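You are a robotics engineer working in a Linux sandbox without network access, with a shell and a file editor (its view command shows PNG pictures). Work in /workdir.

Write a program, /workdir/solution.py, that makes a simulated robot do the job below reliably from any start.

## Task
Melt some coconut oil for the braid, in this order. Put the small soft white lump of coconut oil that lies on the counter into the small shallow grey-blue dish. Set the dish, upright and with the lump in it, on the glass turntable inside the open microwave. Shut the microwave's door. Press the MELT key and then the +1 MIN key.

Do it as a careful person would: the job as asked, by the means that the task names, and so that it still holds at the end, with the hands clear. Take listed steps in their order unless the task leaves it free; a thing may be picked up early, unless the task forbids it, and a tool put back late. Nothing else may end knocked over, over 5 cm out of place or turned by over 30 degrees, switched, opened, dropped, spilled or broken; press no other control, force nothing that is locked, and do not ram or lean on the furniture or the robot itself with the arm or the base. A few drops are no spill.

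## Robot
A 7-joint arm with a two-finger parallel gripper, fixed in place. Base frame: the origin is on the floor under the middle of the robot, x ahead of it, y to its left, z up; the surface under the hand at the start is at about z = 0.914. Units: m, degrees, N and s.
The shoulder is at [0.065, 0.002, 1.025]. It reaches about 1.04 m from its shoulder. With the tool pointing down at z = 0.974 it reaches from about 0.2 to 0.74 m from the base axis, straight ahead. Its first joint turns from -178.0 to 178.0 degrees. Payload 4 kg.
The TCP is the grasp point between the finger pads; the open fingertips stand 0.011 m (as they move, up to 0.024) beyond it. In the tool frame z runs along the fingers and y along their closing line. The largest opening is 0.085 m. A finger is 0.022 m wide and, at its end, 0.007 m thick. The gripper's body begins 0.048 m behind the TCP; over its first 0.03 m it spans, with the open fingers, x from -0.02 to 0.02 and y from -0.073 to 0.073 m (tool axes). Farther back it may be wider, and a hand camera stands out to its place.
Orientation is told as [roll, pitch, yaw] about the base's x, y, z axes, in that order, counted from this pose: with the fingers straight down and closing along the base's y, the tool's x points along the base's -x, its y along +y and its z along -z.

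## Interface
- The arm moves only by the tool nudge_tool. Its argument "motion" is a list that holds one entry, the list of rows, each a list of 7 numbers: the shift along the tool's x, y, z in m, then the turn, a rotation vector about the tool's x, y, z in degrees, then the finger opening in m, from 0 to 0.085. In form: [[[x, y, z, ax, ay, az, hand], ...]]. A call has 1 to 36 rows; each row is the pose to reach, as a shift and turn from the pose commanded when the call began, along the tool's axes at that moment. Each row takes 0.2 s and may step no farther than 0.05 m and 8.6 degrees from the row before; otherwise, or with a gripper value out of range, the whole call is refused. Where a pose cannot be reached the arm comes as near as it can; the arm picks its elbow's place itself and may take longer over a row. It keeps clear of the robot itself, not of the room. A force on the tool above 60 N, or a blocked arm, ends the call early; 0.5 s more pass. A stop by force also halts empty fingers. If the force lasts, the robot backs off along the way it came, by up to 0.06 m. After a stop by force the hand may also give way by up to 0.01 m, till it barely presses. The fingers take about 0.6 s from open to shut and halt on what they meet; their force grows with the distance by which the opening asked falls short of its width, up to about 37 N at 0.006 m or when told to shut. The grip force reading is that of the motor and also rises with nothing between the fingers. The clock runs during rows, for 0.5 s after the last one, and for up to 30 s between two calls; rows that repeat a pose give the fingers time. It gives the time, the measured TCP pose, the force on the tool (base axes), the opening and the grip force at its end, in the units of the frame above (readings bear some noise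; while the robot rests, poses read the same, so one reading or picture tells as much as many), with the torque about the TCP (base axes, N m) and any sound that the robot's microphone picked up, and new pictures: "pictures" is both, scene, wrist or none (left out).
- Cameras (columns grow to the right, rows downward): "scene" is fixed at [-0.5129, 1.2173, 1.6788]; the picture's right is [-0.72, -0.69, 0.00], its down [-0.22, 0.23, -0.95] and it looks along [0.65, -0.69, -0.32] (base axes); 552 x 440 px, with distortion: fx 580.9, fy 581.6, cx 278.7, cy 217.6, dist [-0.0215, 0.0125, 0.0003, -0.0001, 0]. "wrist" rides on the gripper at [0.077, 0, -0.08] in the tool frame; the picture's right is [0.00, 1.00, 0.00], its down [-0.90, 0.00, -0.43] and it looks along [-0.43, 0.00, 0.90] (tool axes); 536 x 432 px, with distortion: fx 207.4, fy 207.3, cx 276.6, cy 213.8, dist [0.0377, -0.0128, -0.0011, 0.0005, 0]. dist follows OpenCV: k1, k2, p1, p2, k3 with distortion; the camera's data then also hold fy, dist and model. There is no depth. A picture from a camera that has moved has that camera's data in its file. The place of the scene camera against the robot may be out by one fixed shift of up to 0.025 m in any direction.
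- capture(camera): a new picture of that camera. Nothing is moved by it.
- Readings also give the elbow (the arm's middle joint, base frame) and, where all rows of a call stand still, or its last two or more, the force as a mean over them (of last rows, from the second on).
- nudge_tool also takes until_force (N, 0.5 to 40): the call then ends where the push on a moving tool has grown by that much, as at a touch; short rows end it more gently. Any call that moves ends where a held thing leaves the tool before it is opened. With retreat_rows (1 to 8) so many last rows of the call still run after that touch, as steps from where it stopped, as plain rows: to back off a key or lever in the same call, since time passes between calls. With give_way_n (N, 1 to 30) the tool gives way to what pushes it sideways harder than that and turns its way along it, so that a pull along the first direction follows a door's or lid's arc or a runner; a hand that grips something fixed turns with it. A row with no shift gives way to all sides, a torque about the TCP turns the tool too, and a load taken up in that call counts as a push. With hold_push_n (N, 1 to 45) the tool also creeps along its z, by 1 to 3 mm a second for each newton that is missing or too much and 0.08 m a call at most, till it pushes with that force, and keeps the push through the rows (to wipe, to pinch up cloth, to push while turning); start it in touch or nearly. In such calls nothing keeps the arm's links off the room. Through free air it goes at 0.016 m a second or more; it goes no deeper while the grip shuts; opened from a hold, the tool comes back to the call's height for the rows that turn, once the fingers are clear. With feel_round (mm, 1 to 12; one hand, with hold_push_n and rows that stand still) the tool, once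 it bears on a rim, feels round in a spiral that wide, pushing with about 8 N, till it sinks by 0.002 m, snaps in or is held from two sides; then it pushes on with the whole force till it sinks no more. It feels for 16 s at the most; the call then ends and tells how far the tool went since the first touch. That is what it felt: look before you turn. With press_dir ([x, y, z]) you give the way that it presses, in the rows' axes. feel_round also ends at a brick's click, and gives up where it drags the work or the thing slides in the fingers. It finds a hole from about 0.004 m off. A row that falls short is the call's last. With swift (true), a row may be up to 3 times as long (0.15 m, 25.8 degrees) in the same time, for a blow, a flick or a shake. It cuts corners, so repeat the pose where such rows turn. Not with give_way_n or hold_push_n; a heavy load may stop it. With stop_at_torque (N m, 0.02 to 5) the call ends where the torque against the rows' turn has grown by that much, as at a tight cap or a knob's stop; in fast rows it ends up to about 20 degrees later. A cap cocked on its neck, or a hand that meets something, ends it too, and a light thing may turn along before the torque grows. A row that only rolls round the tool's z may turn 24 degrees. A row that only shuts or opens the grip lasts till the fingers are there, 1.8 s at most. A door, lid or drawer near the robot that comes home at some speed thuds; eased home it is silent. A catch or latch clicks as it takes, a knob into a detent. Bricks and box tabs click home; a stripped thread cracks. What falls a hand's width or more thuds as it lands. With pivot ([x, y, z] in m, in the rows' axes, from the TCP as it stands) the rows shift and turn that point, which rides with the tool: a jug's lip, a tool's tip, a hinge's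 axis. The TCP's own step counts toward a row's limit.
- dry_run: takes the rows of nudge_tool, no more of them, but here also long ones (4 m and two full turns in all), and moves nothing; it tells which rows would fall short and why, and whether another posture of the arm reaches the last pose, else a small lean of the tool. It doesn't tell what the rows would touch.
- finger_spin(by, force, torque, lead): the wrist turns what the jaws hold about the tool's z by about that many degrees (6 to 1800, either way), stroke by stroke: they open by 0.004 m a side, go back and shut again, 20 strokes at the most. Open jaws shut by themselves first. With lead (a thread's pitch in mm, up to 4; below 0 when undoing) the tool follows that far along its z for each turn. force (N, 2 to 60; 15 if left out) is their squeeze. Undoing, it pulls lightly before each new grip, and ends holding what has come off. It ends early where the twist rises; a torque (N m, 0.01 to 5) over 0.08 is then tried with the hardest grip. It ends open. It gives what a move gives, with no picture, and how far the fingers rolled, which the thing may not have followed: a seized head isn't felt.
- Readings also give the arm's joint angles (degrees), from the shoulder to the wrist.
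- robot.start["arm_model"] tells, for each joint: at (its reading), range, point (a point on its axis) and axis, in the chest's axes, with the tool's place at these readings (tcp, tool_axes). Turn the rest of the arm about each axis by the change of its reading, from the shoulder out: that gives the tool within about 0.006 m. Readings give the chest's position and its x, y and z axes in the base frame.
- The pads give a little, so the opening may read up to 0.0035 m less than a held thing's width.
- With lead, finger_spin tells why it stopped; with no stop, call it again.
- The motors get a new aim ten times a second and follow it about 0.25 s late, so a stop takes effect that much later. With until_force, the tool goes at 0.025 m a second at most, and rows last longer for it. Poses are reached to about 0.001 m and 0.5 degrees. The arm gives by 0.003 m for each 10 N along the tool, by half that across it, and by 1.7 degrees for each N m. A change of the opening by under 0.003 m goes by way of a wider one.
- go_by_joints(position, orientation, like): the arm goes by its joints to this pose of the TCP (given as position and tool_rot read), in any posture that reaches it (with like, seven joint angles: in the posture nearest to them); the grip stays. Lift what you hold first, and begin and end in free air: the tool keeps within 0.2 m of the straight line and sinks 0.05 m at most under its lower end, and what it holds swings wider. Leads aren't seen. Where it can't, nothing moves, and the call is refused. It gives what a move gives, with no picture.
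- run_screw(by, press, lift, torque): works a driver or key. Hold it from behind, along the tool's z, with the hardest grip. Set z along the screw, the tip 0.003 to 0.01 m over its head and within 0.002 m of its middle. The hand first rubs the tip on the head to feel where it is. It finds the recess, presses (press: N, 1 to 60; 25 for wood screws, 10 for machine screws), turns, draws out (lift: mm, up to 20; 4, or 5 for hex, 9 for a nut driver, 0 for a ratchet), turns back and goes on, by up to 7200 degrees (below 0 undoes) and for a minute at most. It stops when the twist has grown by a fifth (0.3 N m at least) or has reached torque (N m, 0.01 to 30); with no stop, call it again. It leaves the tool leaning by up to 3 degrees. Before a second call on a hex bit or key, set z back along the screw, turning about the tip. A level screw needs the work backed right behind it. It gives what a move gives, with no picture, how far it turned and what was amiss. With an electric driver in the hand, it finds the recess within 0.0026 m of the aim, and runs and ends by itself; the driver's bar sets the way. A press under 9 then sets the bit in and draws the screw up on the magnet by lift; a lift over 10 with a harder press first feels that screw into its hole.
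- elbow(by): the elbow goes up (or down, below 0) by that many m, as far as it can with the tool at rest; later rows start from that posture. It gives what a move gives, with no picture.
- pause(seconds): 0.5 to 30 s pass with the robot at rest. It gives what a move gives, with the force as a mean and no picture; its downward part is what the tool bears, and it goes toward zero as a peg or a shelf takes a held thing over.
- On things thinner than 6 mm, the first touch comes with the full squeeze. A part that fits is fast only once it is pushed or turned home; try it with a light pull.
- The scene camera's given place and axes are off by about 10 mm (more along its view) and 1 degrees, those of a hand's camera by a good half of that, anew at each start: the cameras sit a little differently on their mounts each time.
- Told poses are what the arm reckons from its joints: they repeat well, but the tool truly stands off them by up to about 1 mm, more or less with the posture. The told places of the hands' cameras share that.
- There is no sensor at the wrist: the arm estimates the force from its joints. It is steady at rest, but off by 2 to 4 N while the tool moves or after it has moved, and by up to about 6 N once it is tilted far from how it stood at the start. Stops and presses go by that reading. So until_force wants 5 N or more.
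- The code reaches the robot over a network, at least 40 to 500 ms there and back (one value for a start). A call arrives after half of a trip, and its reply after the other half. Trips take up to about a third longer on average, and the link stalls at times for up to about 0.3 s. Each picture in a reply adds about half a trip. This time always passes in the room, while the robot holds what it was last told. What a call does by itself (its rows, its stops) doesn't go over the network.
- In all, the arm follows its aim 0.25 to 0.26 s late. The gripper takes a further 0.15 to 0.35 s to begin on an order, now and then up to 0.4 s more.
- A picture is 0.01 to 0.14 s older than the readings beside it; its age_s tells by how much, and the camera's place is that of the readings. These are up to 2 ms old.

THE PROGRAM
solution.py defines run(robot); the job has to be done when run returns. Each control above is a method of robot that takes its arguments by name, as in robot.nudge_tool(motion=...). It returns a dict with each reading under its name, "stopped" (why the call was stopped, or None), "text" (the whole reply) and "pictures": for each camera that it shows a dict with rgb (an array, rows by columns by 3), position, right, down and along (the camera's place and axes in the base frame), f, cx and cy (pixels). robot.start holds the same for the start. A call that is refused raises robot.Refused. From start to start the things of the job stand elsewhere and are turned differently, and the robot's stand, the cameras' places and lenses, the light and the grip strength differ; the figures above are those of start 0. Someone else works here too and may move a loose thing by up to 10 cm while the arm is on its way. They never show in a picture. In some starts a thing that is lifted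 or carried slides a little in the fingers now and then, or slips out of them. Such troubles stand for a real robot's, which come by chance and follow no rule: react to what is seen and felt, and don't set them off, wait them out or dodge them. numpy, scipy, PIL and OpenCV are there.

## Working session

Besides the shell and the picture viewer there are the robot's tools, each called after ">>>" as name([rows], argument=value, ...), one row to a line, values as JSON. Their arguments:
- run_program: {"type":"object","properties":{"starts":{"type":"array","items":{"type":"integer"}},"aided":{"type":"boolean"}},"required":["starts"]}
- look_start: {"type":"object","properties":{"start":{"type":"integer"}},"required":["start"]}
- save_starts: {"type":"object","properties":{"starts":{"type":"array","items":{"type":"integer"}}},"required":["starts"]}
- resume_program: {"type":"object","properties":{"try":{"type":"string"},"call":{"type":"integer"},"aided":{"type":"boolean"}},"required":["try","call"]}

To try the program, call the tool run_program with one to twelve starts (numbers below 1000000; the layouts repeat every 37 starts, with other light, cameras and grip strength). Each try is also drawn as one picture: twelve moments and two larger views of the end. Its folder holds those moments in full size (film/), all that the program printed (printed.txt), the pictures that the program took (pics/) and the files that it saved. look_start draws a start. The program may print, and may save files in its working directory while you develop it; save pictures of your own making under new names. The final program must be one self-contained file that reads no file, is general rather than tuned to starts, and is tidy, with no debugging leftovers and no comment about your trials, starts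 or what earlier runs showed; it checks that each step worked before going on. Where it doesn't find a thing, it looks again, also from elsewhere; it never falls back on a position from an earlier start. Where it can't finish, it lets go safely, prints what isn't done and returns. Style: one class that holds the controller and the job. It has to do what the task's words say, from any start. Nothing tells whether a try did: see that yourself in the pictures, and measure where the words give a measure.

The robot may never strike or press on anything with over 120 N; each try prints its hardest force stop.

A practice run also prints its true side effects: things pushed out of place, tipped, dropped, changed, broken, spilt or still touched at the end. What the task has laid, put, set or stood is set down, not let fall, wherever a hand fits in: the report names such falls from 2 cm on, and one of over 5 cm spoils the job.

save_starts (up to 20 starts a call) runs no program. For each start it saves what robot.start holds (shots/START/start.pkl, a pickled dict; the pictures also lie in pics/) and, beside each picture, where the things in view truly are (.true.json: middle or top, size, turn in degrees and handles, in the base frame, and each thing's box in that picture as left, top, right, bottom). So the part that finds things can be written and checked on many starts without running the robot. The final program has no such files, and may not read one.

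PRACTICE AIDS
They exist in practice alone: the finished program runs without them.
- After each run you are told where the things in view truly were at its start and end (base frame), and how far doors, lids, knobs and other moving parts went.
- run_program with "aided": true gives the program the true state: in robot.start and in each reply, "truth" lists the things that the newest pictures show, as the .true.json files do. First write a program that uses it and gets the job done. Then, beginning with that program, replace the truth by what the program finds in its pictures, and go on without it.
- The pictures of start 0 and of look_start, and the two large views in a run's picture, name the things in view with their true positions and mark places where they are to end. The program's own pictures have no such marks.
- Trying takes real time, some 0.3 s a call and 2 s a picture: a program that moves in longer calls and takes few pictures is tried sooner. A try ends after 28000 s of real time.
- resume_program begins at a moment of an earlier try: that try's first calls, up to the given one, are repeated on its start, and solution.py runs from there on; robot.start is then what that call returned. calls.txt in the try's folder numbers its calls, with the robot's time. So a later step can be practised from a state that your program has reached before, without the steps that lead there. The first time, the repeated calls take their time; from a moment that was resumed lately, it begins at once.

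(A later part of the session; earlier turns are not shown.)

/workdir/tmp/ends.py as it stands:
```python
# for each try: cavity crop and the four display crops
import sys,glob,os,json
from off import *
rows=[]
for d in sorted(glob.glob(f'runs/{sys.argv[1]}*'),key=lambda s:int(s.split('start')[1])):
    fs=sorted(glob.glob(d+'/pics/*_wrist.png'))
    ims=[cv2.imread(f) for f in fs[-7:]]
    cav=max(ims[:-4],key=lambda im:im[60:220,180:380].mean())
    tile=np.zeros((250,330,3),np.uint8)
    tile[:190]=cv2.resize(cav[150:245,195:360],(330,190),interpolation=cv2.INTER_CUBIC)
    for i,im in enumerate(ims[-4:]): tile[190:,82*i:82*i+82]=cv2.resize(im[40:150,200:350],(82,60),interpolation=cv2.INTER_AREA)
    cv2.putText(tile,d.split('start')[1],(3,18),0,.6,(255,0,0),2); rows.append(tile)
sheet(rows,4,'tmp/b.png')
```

>>> run_program(starts=[436,421,425,426,206,30], aided=true)

```text
start 436: the program ran to its end; ended at 198 s after 80 calls; force stops 0; side effects: none; picture: runs/034_start436/film.png
truly, at the start (base frame, m): coconut oil lump middle [0.5, -0.05, 0.922]; melting dish middle [0.54, -0.236, 0.929], turned 2.0 degrees; plate glass top [0.648, -0.775, 0.96], turned -180.0 degrees; microwave door middle [0.795, -0.436, 1.055], turned to 80.0 degrees (shut 0.0, open 100.0); melt key middle [0.403, -0.598, 1.064], slid to -0.0 (shut 0.0, open 0.002); one minute key middle [0.403, -0.598, 1.05], slid to -0.0 (shut 0.0, open 0.002); mug middle [0.73, -0.073, 0.961], turned -30.0 degrees; oil dish middle [0.73, 0.102, 0.937], turned 180.0 degrees
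truly, at the end (base frame, m): coconut oil lump middle [0.655, -0.731, 0.976]; melting dish middle [0.646, -0.736, 0.975], turned -8.0 degrees; microwave door middle [0.65, -0.611, 1.055], turned to -0.0 degrees (shut 0.0, open 100.0); melt key middle [0.403, -0.598, 1.064], slid to -0.0 (shut 0.0, open 0.002); one minute key middle [0.403, -0.598, 1.05], slid to -0.0 (shut 0.0, open 0.002); potato key middle [0.424, -0.598, 1.092], slid to -0.0 (shut 0.0, open 0.002); pizza key middle [0.403, -0.598, 1.092], slid to -0.0 (shut 0.0, open 0.002); plate key middle [0.424, -0.598, 1.078], slid to -0.0 (shut 0.0, open 0.002); veg key middle [0.403, -0.598, 1.078], slid to -0.0 (shut 0.0, open 0.002); soften key middle [0.424, -0.598, 1.064], slid to -0.0 (shut 0.0, open 0.002); popcorn key middle [0.445, -0.598, 1.092], slid to -0.0 (shut 0.0, open 0.002); drink key middle [0.445, -0.598, 1.078], slid to -0.0 (shut 0.0, open 0.002); reheat key middle [0.445, -0.598, 1.064], slid to -0.0 (shut 0.0, open 0.002); thirty second key middle [0.424, -0.598, 1.05], slid to -0.0 (shut 0.0, open 0.002); ten second key middle [0.445, -0.598, 1.05], slid to -0.0 (shut 0.0, open 0.002); two key middle [0.424, -0.598, 1.03], slid to -0.0 (shut 0.0, open 0.002)
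truly, parts that move: microwave door turns from 0 (shut) to 100 (open) degrees: 80 at the start, -0 to 80 on the way, -0 at the end; melt key slides from 0 (shut) to 2 (open) mm: -0 at the start, -0 to -0 on the way, -0 at the end; one minute key slides from 0 (shut) to 2 (open) mm: -0 at the start, -0 to -0 on the way, -0 at the end; pizza key slides from 0 (shut) to 2 (open) mm: -0 at the start, -0 to -0 on the way, -0 at the end; potato key slides from 0 (shut) to 2 (open) mm: -0 at the start, -0 to -0 on the way, -0 at the end; veg key slides from 0 (shut) to 2 (open) mm: -0 at the start, -0 to -0 on the way, -0 at the end; popcorn key slides from 0 (shut) to 2 (open) mm: -0 at the start, -0 to -0 on the way, -0 at the end; plate key slides from 0 (shut) to 2 (open) mm: -0 at the start, -0 to -0 on the way, -0 at the end

start 421: the program ran to its end; ended at 165 s after 79 calls; force stops 0; side effects: none; picture: runs/034_start421/film.png
truly, at the start (base frame, m): coconut oil lump middle [0.45, -0.1, 0.922]; melting dish middle [0.436, -0.372, 0.929], turned 179.0 degrees; plate glass top [0.598, -0.825, 0.96], turned -180.0 degrees; microwave door middle [0.745, -0.486, 1.055], turned to 80.0 degrees (shut 0.0, open 100.0); melt key middle [0.353, -0.648, 1.064], slid to -0.0 (shut 0.0, open 0.002); one minute key middle [0.353, -0.648, 1.05], slid to -0.0 (shut 0.0, open 0.002); coconut oil lid middle [0.67, 0.19, 0.991], turned -90.0 degrees; coconut oil jar middle [0.67, 0.19, 0.954], turned -90.0 degrees; oil dish middle [0.68, 0.05, 0.937], turned 180.0 degrees; mug middle [0.68, -0.125, 0.961], turned -30.0 degrees; teaspoon middle [0.7, 0.255, 0.921], turned -176.0 degrees; elastic hair tie middle [0.639, 0.334, 0.916]; oil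 brush middle [0.77, -0.045, 0.918], turned -177.0 degrees; oil bottle cap middle [0.85, 0.16, 1.049], turned -100.0 degrees; hair lock middle [0.71, 0.407, 1.222]; coconut oil bottle middle [0.85, 0.16, 0.984], turned -100.0 degrees
truly, at the end (base frame, m): coconut oil lump middle [0.595, -0.773, 0.976]; melting dish middle [0.597, -0.787, 0.975], turned -171.0 degrees; microwave door middle [0.6, -0.661, 1.055], turned to -0.0 degrees (shut 0.0, open 100.0); melt key middle [0.353, -0.648, 1.064], slid to -0.0 (shut 0.0, open 0.002); one minute key middle [0.353, -0.648, 1.05], slid to -0.0 (shut 0.0, open 0.002); potato key middle [0.374, -0.648, 1.092], slid to -0.0 (shut 0.0, open 0.002); pizza key middle [0.353, -0.648, 1.092], slid to -0.0 (shut 0.0, open 0.002); plate key middle [0.374, -0.648, 1.078], slid to -0.0 (shut 0.0, open 0.002); veg key middle [0.353, -0.648, 1.078], slid to -0.0 (shut 0.0, open 0.002); soften key middle [0.374, -0.648, 1.064], slid to -0.0 (shut 0.0, open 0.002); popcorn key middle [0.395, -0.648, 1.092], slid to -0.0 (shut 0.0, open 0.002); drink key middle [0.395, -0.648, 1.078], slid to -0.0 (shut 0.0, open 0.002); reheat key middle [0.395, -0.648, 1.064], slid to -0.0 (shut 0.0, open 0.002); thirty second key middle [0.374, -0.648, 1.05], slid to -0.0 (shut 0.0, open 0.002); ten second key middle [0.395, -0.648, 1.05], slid to -0.0 (shut 0.0, open 0.002); two key middle [0.374, -0.648, 1.03], slid to -0.0 (shut 0.0, open 0.002)
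truly, parts that move: microwave door turns from 0 (shut) to 100 (open) degrees: 80 at the start, -0 to 80 on the way, -0 at the end; melt key slides from 0 (shut) to 2 (open) mm: -0 at the start, -0 to -0 on the way, -0 at the end; one minute key slides from 0 (shut) to 2 (open) mm: -0 at the start, -0 to -0 on the way, -0 at the end; pizza key slides from 0 (shut) to 2 (open) mm: -0 at the start, -0 to -0 on the way, -0 at the end; potato key slides from 0 (shut) to 2 (open) mm: -0 at the start, -0 to -0 on the way, -0 at the end; popcorn key slides from 0 (shut) to 2 (open) mm: -0 at the start, -0 to -0 on the way, -0 at the end; drink key slides from 0 (shut) to 2 (open) mm: -0 at the start, -0 to -0 on the way, -0 at the end; plate key slides from 0 (shut) to 2 (open) mm: -0 at the start, -0 to -0 on the way, -0 at the end

start 425: the program ran to its end; ended at 173 s after 73 calls; force stops 0; side effects: none; picture: runs/034_start425/film.png
truly, at the start (base frame, m): coconut oil lump middle [0.389, 0.247, 0.922]; melting dish middle [0.453, -0.006, 0.929], turned 137.0 degrees; plate glass top [1.007, -0.16, 0.96], turned -135.0 degrees; microwave door middle [0.87, 0.184, 1.055], turned to 80.0 degrees (shut 0.0, open 100.0); mug middle [0.538, 0.304, 0.961], turned 15.0 degrees; potato key middle [0.722, -0.194, 1.092], slid to -0.0 (shut 0.0, open 0.002); plate key middle [0.722, -0.194, 1.078], slid to -0.0 (shut 0.0, open 0.002); thirty second key middle [0.722, -0.194, 1.05], slid to -0.0 (shut 0.0, open 0.002); popcorn key middle [0.737, -0.179, 1.092], slid to -0.0 (shut 0.0, open 0.002); reheat key middle [0.737, -0.179, 1.064], slid to -0.0 (shut 0.0, open 0.002); ten second key middle [0.737, -0.179, 1.05], slid to -0.0 (shut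 0.0, open 0.002); five key middle [0.722, -0.194, 1.016], slid to -0.0 (shut 0.0, open 0.002); one key middle [0.737, -0.179, 1.03], slid to -0.0 (shut 0.0, open 0.002); start key middle [0.707, -0.209, 0.985], slid to -0.0 (shut 0.0, open 0.002); eight key middle [0.722, -0.194, 1.0], slid to -0.0 (shut 0.0, open 0.002); four key middle [0.737, -0.179, 1.016], slid to -0.0 (shut 0.0, open 0.002)
truly, at the end (base frame, m): melting dish middle [0.979, -0.133, 0.975], turned 169.0 degrees; microwave door middle [0.892, -0.043, 1.055], turned to -0.0 degrees (shut 0.0, open 100.0); melt key middle [0.707, -0.209, 1.064], slid to -0.0 (shut 0.0, open 0.002); one minute key middle [0.707, -0.209, 1.05], slid to -0.0 (shut 0.0, open 0.002); potato key middle [0.722, -0.194, 1.092], slid to -0.0 (shut 0.0, open 0.002); pizza key middle [0.707, -0.209, 1.092], slid to -0.0 (shut 0.0, open 0.002); plate key middle [0.722, -0.194, 1.078], slid to -0.0 (shut 0.0, open 0.002); veg key middle [0.707, -0.209, 1.078], slid to -0.0 (shut 0.0, open 0.002); popcorn key middle [0.737, -0.179, 1.092], slid to -0.0 (shut 0.0, open 0.002); soften key middle [0.722, -0.194, 1.064], slid to -0.0 (shut 0.0, open 0.002); drink key middle [0.737, -0.179, 1.078], slid to -0.0 (shut 0.0, open 0.002); reheat key middle [0.737, -0.179, 1.064], slid to -0.0 (shut 0.0, open 0.002); thirty second key middle [0.722, -0.194, 1.05], slid to -0.0 (shut 0.0, open 0.002); ten second key middle [0.737, -0.179, 1.05], slid to -0.0 (shut 0.0, open 0.002); two key middle [0.722, -0.194, 1.03], slid to -0.0 (shut 0.0, open 0.002); three key middle [0.707, -0.209, 1.03], slid to -0.0 (shut 0.0, open 0.002)
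truly, parts that move: microwave door turns from 0 (shut) to 100 (open) degrees: 80 at the start, -0 to 80 on the way, -0 at the end; potato key slides from 0 (shut) to 2 (open) mm: -0 at the start, -0 to -0 on the way, -0 at the end; plate key slides from 0 (shut) to 2 (open) mm: -0 at the start, -0 to -0 on the way, -0 at the end; thirty second key slides from 0 (shut) to 2 (open) mm: -0 at the start, -0 to -0 on the way, -0 at the end; popcorn key slides from 0 (shut) to 2 (open) mm: -0 at the start, -0 to -0 on the way, -0 at the end; reheat key slides from 0 (shut) to 2 (open) mm: -0 at the start, -0 to -0 on the way, -0 at the end; ten second key slides from 0 (shut) to 2 (open) mm: -0 at the start, -0 to -0 on the way, -0 at the end; five key slides from 0 (shut) to 2 (open) mm: -0 at the start, -0 to -0 on the way, -0 at the end

start 426: the program ran to its end; ended at 162 s after 75 calls; force stops 0; side effects: none; picture: runs/034_start426/film.png
truly, at the start (base frame, m): coconut oil lump middle [0.389, 0.247, 0.922]; melting dish middle [0.542, 0.095, 0.929], turned -135.0 degrees; plate glass top [1.007, -0.16, 0.96], turned -135.0 degrees; microwave door middle [0.87, 0.184, 1.055], turned to 80.0 degrees (shut 0.0, open 100.0); melt key middle [0.707, -0.209, 1.064], slid to -0.0 (shut 0.0, open 0.002); one minute key middle [0.707, -0.209, 1.05], slid to -0.0 (shut 0.0, open 0.002); pizza key middle [0.707, -0.209, 1.092], slid to -0.0 (shut 0.0, open 0.002); veg key middle [0.707, -0.209, 1.078], slid to -0.0 (shut 0.0, open 0.002); plate key middle [0.722, -0.194, 1.078], slid to -0.0 (shut 0.0, open 0.002); soften key middle [0.722, -0.194, 1.064], slid to -0.0 (shut 0.0, open 0.002); thirty second key middle [0.722, -0.194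, 1.05], slid to -0.0 (shut 0.0, open 0.002); popcorn key middle [0.737, -0.179, 1.092], slid to -0.0 (shut 0.0, open 0.002); drink key middle [0.737, -0.179, 1.078], slid to -0.0 (shut 0.0, open 0.002); reheat key middle [0.737, -0.179, 1.064], slid to -0.0 (shut 0.0, open 0.002); ten second key middle [0.737, -0.179, 1.05], slid to -0.0 (shut 0.0, open 0.002); nine key middle [0.707, -0.209, 1.0], slid to -0.0 (shut 0.0, open 0.002)
truly, at the end (base frame, m): coconut oil lump middle [0.982, -0.129, 0.976]; melting dish middle [0.979, -0.132, 0.975], turned -129.0 degrees; microwave door middle [0.892, -0.043, 1.055], turned to -0.0 degrees (shut 0.0, open 100.0); melt key middle [0.707, -0.209, 1.064], slid to -0.0 (shut 0.0, open 0.002); one minute key middle [0.707, -0.209, 1.05], slid to -0.0 (shut 0.0, open 0.002); potato key middle [0.722, -0.194, 1.092], slid to -0.0 (shut 0.0, open 0.002); pizza key middle [0.707, -0.209, 1.092], slid to -0.0 (shut 0.0, open 0.002); plate key middle [0.722, -0.194, 1.078], slid to -0.0 (shut 0.0, open 0.002); veg key middle [0.707, -0.209, 1.078], slid to -0.0 (shut 0.0, open 0.002); popcorn key middle [0.737, -0.179, 1.092], slid to -0.0 (shut 0.0, open 0.002); soften key middle [0.722, -0.194, 1.064], slid to -0.0 (shut 0.0, open 0.002); drink key middle [0.737, -0.179, 1.078], slid to -0.0 (shut 0.0, open 0.002); reheat key middle [0.737, -0.179, 1.064], slid to -0.0 (shut 0.0, open 0.002); thirty second key middle [0.722, -0.194, 1.05], slid to -0.0 (shut 0.0, open 0.002); ten second key middle [0.737, -0.179, 1.05], slid to -0.0 (shut 0.0, open 0.002); two key middle [0.722, -0.194, 1.03], slid to -0.0 (shut 0.0, open 0.002)
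truly, parts that move: microwave door turns from 0 (shut) to 100 (open) degrees: 80 at the start, -0 to 80 on the way, -0 at the end; melt key slides from 0 (shut) to 2 (open) mm: -0 at the start, -0 to -0 on the way, -0 at the end; one minute key slides from 0 (shut) to 2 (open) mm: -0 at the start, -0 to -0 on the way, -0 at the end; pizza key slides from 0 (shut) to 2 (open) mm: -0 at the start, -0 to -0 on the way, -0 at the end; veg key slides from 0 (shut) to 2 (open) mm: -0 at the start, -0 to -0 on the way, -0 at the end; plate key slides from 0 (shut) to 2 (open) mm: -0 at the start, -0 to -0 on the way, -0 at the end; soften key slides from 0 (shut) to 2 (open) mm: -0 at the start, -0 to -0 on the way, -0 at the end; thirty second key slides from 0 (shut) to 2 (open) mm: -0 at the start, -0 to -0 on the way, -0 at the end

start 206: the program ran to its end; ended at 199 s after 78 calls; force stops 0; side effects: none; picture: runs/034_start206/film.png
truly, at the start (base frame, m): coconut oil lump middle [0.5, -0.05, 0.922]; melting dish middle [0.454, -0.2, 0.929], turned 180.0 degrees; plate glass top [0.648, -0.775, 0.96], turned -180.0 degrees; microwave door middle [0.795, -0.436, 1.055], turned to 80.0 degrees (shut 0.0, open 100.0); melt key middle [0.403, -0.598, 1.064], slid to -0.0 (shut 0.0, open 0.002); one minute key middle [0.403, -0.598, 1.05], slid to -0.0 (shut 0.0, open 0.002); mug middle [0.685, -0.115, 0.961], turned -30.0 degrees; oil dish middle [0.684, 0.06, 0.937], turned 180.0 degrees; coconut oil lid middle [0.674, 0.2, 0.991], turned -90.0 degrees; coconut oil jar middle [0.674, 0.2, 0.954], turned -90.0 degrees; oil brush middle [0.774, -0.035, 0.918], turned -177.0 degrees
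truly, at the end (base frame, m): coconut oil lump middle [0.66, -0.733, 0.976]; melting dish middle [0.654, -0.733, 0.975], turned -173.0 degrees; plate glass top [0.648, -0.775, 0.96], turned 180.0 degrees; microwave door middle [0.65, -0.611, 1.055], turned to -0.0 degrees (shut 0.0, open 100.0); melt key middle [0.403, -0.598, 1.064], slid to -0.0 (shut 0.0, open 0.002); one minute key middle [0.403, -0.598, 1.05], slid to -0.0 (shut 0.0, open 0.002); potato key middle [0.424, -0.598, 1.092], slid to -0.0 (shut 0.0, open 0.002); plate key middle [0.424, -0.598, 1.078], slid to -0.0 (shut 0.0, open 0.002); pizza key middle [0.403, -0.598, 1.092], slid to -0.0 (shut 0.0, open 0.002); veg key middle [0.403, -0.598, 1.078], slid to -0.0 (shut 0.0, open 0.002); popcorn key middle [0.445, -0.598, 1.092], slid to -0.0 (shut 0.0, open 0.002); soften key middle [0.424, -0.598, 1.064], slid to -0.0 (shut 0.0, open 0.002); drink key middle [0.445, -0.598, 1.078], slid to -0.0 (shut 0.0, open 0.002); reheat key middle [0.445, -0.598, 1.064], slid to -0.0 (shut 0.0, open 0.002); thirty second key middle [0.424, -0.598, 1.05], slid to -0.0 (shut 0.0, open 0.002); ten second key middle [0.445, -0.598, 1.05], slid to -0.0 (shut 0.0, open 0.002)
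truly, parts that move: microwave door turns from 0 (shut) to 100 (open) degrees: 80 at the start, -0 to 80 on the way, -0 at the end; melt key slides from 0 (shut) to 2 (open) mm: -0 at the start, -0 to -0 on the way, -0 at the end; one minute key slides from 0 (shut) to 2 (open) mm: -0 at the start, -0 to -0 on the way, -0 at the end; pizza key slides from 0 (shut) to 2 (open) mm: -0 at the start, -0 to -0 on the way, -0 at the end; potato key slides from 0 (shut) to 2 (open) mm: -0 at the start, -0 to -0 on the way, -0 at the end; veg key slides from 0 (shut) to 2 (open) mm: -0 at the start, -0 to -0 on the way, -0 at the end; popcorn key slides from 0 (shut) to 2 (open) mm: -0 at the start, -0 to -0 on the way, -0 at the end; plate key slides from 0 (shut) to 2 (open) mm: -0 at the start, -0 to -0 on the way, -0 at the end

start 30: the program ran to its end; ended at 183 s after 75 calls; force stops 0; side effects: none; picture: runs/034_start30/film.png
truly, at the start (base frame, m): coconut oil lump middle [0.389, 0.46, 0.922]; melting dish middle [0.47, 0.308, 0.929], turned 44.0 degrees; microwave door middle [0.87, 0.396, 1.055], turned to 80.0 degrees (shut 0.0, open 100.0); one minute key middle [0.707, 0.003, 1.05], slid to -0.0 (shut 0.0, open 0.002); three key middle [0.707, 0.003, 1.03], slid to -0.0 (shut 0.0, open 0.002); six key middle [0.707, 0.003, 1.016], slid to -0.0 (shut 0.0, open 0.002); thirty second key middle [0.722, 0.018, 1.05], slid to -0.0 (shut 0.0, open 0.002); nine key middle [0.707, 0.003, 1.0], slid to -0.0 (shut 0.0, open 0.002); two key middle [0.722, 0.018, 1.03], slid to -0.0 (shut 0.0, open 0.002); start key middle [0.707, 0.003, 0.985], slid to -0.0 (shut 0.0, open 0.002); five key middle [0.722, 0.018, 1.016], slid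 to -0.0 (shut 0.0, open 0.002); ten second key middle [0.737, 0.033, 1.05], slid to -0.0 (shut 0.0, open 0.002); eight key middle [0.722, 0.018, 1.0], slid to -0.0 (shut 0.0, open 0.002); one key middle [0.737, 0.033, 1.03], slid to -0.0 (shut 0.0, open 0.002); zero key middle [0.722, 0.018, 0.985], slid to -0.0 (shut 0.0, open 0.002); four key middle [0.737, 0.033, 1.016], slid to -0.0 (shut 0.0, open 0.002)
truly, at the end (base frame, m): coconut oil lump middle [0.988, 0.07, 0.976]; melting dish middle [0.976, 0.08, 0.975], turned 28.0 degrees; microwave door middle [0.892, 0.169, 1.055], turned to -0.0 degrees (shut 0.0, open 100.0); melt key middle [0.707, 0.003, 1.064], slid to -0.0 (shut 0.0, open 0.002); one minute key middle [0.707, 0.003, 1.05], slid to -0.0 (shut 0.0, open 0.002); potato key middle [0.722, 0.019, 1.092], slid to -0.0 (shut 0.0, open 0.002); pizza key middle [0.707, 0.004, 1.092], slid to -0.0 (shut 0.0, open 0.002); plate key middle [0.722, 0.019, 1.078], slid to -0.0 (shut 0.0, open 0.002); veg key middle [0.707, 0.004, 1.078], slid to -0.0 (shut 0.0, open 0.002); popcorn key middle [0.737, 0.034, 1.092], slid to -0.0 (shut 0.0, open 0.002); soften key middle [0.722, 0.018, 1.064], slid to -0.0 (shut 0.0, open 0.002); drink key middle [0.737, 0.033, 1.078], slid to -0.0 (shut 0.0, open 0.002); reheat key middle [0.737, 0.033, 1.064], slid to -0.0 (shut 0.0, open 0.002); thirty second key middle [0.722, 0.018, 1.05], slid to -0.0 (shut 0.0, open 0.002); ten second key middle [0.737, 0.033, 1.05], slid to -0.0 (shut 0.0, open 0.002); two key middle [0.722, 0.018, 1.03], slid to -0.0 (shut 0.0, open 0.002)
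truly, parts that move: microwave door turns from 0 (shut) to 100 (open) degrees: 80 at the start, -0 to 80 on the way, -0 at the end; one minute key slides from 0 (shut) to 2 (open) mm: -0 at the start, -0 to -0 on the way, -0 at the end; three key slides from 0 (shut) to 2 (open) mm: -0 at the start, -0 to -0 on the way, -0 at the end; six key slides from 0 (shut) to 2 (open) mm: -0 at the start, -0 to -0 on the way, -0 at the end; thirty second key slides from 0 (shut) to 2 (open) mm: -0 at the start, -0 to -0 on the way, -0 at the end; nine key slides from 0 (shut) to 2 (open) mm: -0 at the start, -0 to -0 on the way, -0 at the end; two key slides from 0 (shut) to 2 (open) mm: -0 at the start, -0 to -0 on the way, -0 at the end; start key slides from 0 (shut) to 2 (open) mm: -0 at the start, -0 to -0 on the way, -0 at the end
```

```bash
cd /workdir && cp dev/core.py solution.py; for d in runs/034_*; do echo == $d; grep -E "^\s*[0-9.]+ +(press|settle)" $d/trace.txt | tail -9 | grep "stopped\|click" | sed -E 's/J \[[^]]*\] el[0-9.]+//' | cut -c1-130; done; python3 tmp/ev.py 034; python3 tmp/ends.py 034
```

```text
== runs/034_start206
 170.4    press 15 [-0.0401 -0.4117  1.1257] e13.3  F [0.5, 2.6, -0.7] g 0.0 31.0  stopped in row 8: the force on the tool changed
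 176.1    press 10 [-0.0601 -0.4292  1.0688] e0.6  F [2.0, 1.2, -0.9] g 0.0 31.2 click 
 187.3    press 16 [-0.0401 -0.4124  1.1255] e13.3  F [0.5, 0.8, -1.3] g 0.0 30.8  stopped in row 9: the force on the tool changed
 193.3    press 10 [-0.0604 -0.4308  1.0542] e1.0  F [-0.4, 0.5, 0.8] g 0.0 31.9 click 
== runs/034_start30
 153.6    press 15 [-0.0372 -0.4062  1.1239] e10.4  F [0.2, -0.5, 0.5] g 0.0 30.2  stopped in row 11: the force on the tool change
 159.2    press 10 [-0.0576 -0.4245  1.0678] e0.5  F [1.0, -0.7, 2.3] g 0.0 30.9 click 
 170.2    press 15 [-0.0372 -0.4064  1.1245] e10.4  F [0.2, -1.1, 0.5] g 0.0 30.4  stopped in row 11: the force on the tool change
 177.3    press 10 [-0.0574 -0.4237  1.0533] e0.7  F [0.2, -1.5, 1.1] g 0.0 30.7 click 
== runs/034_start421
 140.5    press 16 [-0.0393 -0.4075  1.1242] e12.5  F [0.4, 0.3, 0.7] g 0.0 24.1  stopped in row 9: the force on the tool changed 
 145.5    press 10 [-0.0593 -0.4247  1.0669] e0.4  F [0.0, -3.4, 0.6] g 0.0 22.9 click 
 154.0    press 15 [-0.0393 -0.4074  1.123 ] e12.5  F [-1.1, -0.7, -0.1] g 0.0 23.9  stopped in row 9: the force on the tool chang
 160.3    press 10 [-0.0597 -0.4247  1.0535] e0.7  F [-0.1, -3.1, 0.7] g 0.0 23.5 click 
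== runs/034_start425
 147.0    press 16 [-0.0377 -0.4073  1.1225] e11.0  F [-2.0, 2.6, 1.4] g 0.0 15.6  stopped in row 10: the force on the tool change
 152.2    press 10 [-0.0578 -0.4254  1.0676] e0.8  F [-0.2, 0.9, 1.0] g 0.0 21.5 click 
 162.3    press 16 [-0.0374 -0.4081  1.1231] e10.6  F [-0.6, 1.8, 1.0] g 0.0 21.4  stopped in row 10: the force on the tool change
 167.8    press 10 [-0.057  -0.4252  1.0526] e0.7  F [0.2, 0.9, 2.0] g 0.0 21.5 click 
== runs/034_start426
 135.5    press 15 [-0.0381 -0.4075  1.1238] e11.3  F [-2.9, 1.1, 1.0] g 0.0 16.3  stopped in row 9: the force on the tool changed
 141.9    press 10 [-0.0582 -0.4256  1.0677] e0.7  F [-0.6, -1.9, -0.1] g 0.0 16.0 click 
 151.0    press 15 [-0.0383 -0.408   1.1241] e11.5  F [-1.3, 0.9, 0.8] g 0.0 15.4  stopped in row 9: the force on the tool changed
 157.4    press 10 [-0.0592 -0.4251  1.0532] e1.0  F [0.4, 0.0, 0.5] g 0.0 15.9 click 
== runs/034_start436
 166.7    press 16 [-0.0381 -0.407   1.1243] e11.4  F [-3.5, 3.8, 0.6] g 0.0 21.8  stopped in row 10: the force on the tool change
 175.4    press 10 [-0.0577 -0.4241  1.0668] e0.5  F [-2.8, -0.7, 0.7] g 0.0 25.9 click 
 186.8    press 16 [-0.0382 -0.4064  1.1241] e11.4  F [-3.4, 3.9, 0.7] g 0.0 24.6  stopped in row 10: the force on the tool change
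 192.6    press 10 [-0.0582 -0.4235  1.0537] e0.7  F [-2.8, 0.0, -0.2] g 0.0 25.9 click 
30 D80.0 E g24.7/1.7 p1,1 p0,0 F h25 g7.7/37.9 c7.7 c7.7 c7.7 in[0.128-0.180.9 k k k
206 D81.0 E g24.3/0.7 g23.2/2.0 p1,1 p0,0 F h0.0 g8.1/39.1 c8.1 c8.1 c8.1 in[0.13-0.180.96 k k k
421 D80.0 E g25.0/2.1 p1,1 p0,0 F h-5.0 g7.0/30.4 c6.7 c6.7 c6.7 in[0.13-0.180.96 k k k
425 D80.5 E g25.5/1.0 p1,1 p1,1 F F h-25.0 g6.8/25.5 c6.5 c6.5 c6.5 in[0.128-0.180.9 k k k
426 D80.0 E g23.1/3.0 p1,1 p0,0 F h0.0 g7.1/22.0 c7.1 c7.1 c7.1 in[0.13-0.1780.9 k k k
436 D80.0 E g24.9/2.1 p1,1 p0,0 F h15.0 g6.4/31.7 c6.4 c6.4 c6.4 in[0.13-0.180.96 k k k
```

View /workdir/tmp/b.png

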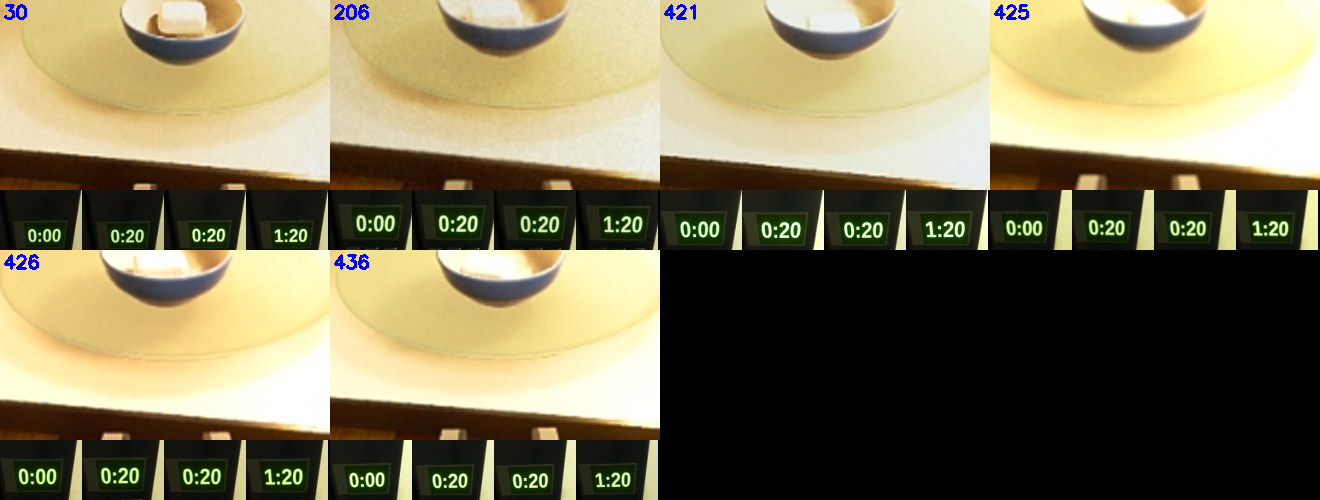

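```bash
cd /workdir && cp dev/core.py solution.py && cp dev/core.py dev/final_035.py && cmp solution.py dev/core.py
```

```text
(no output)
```

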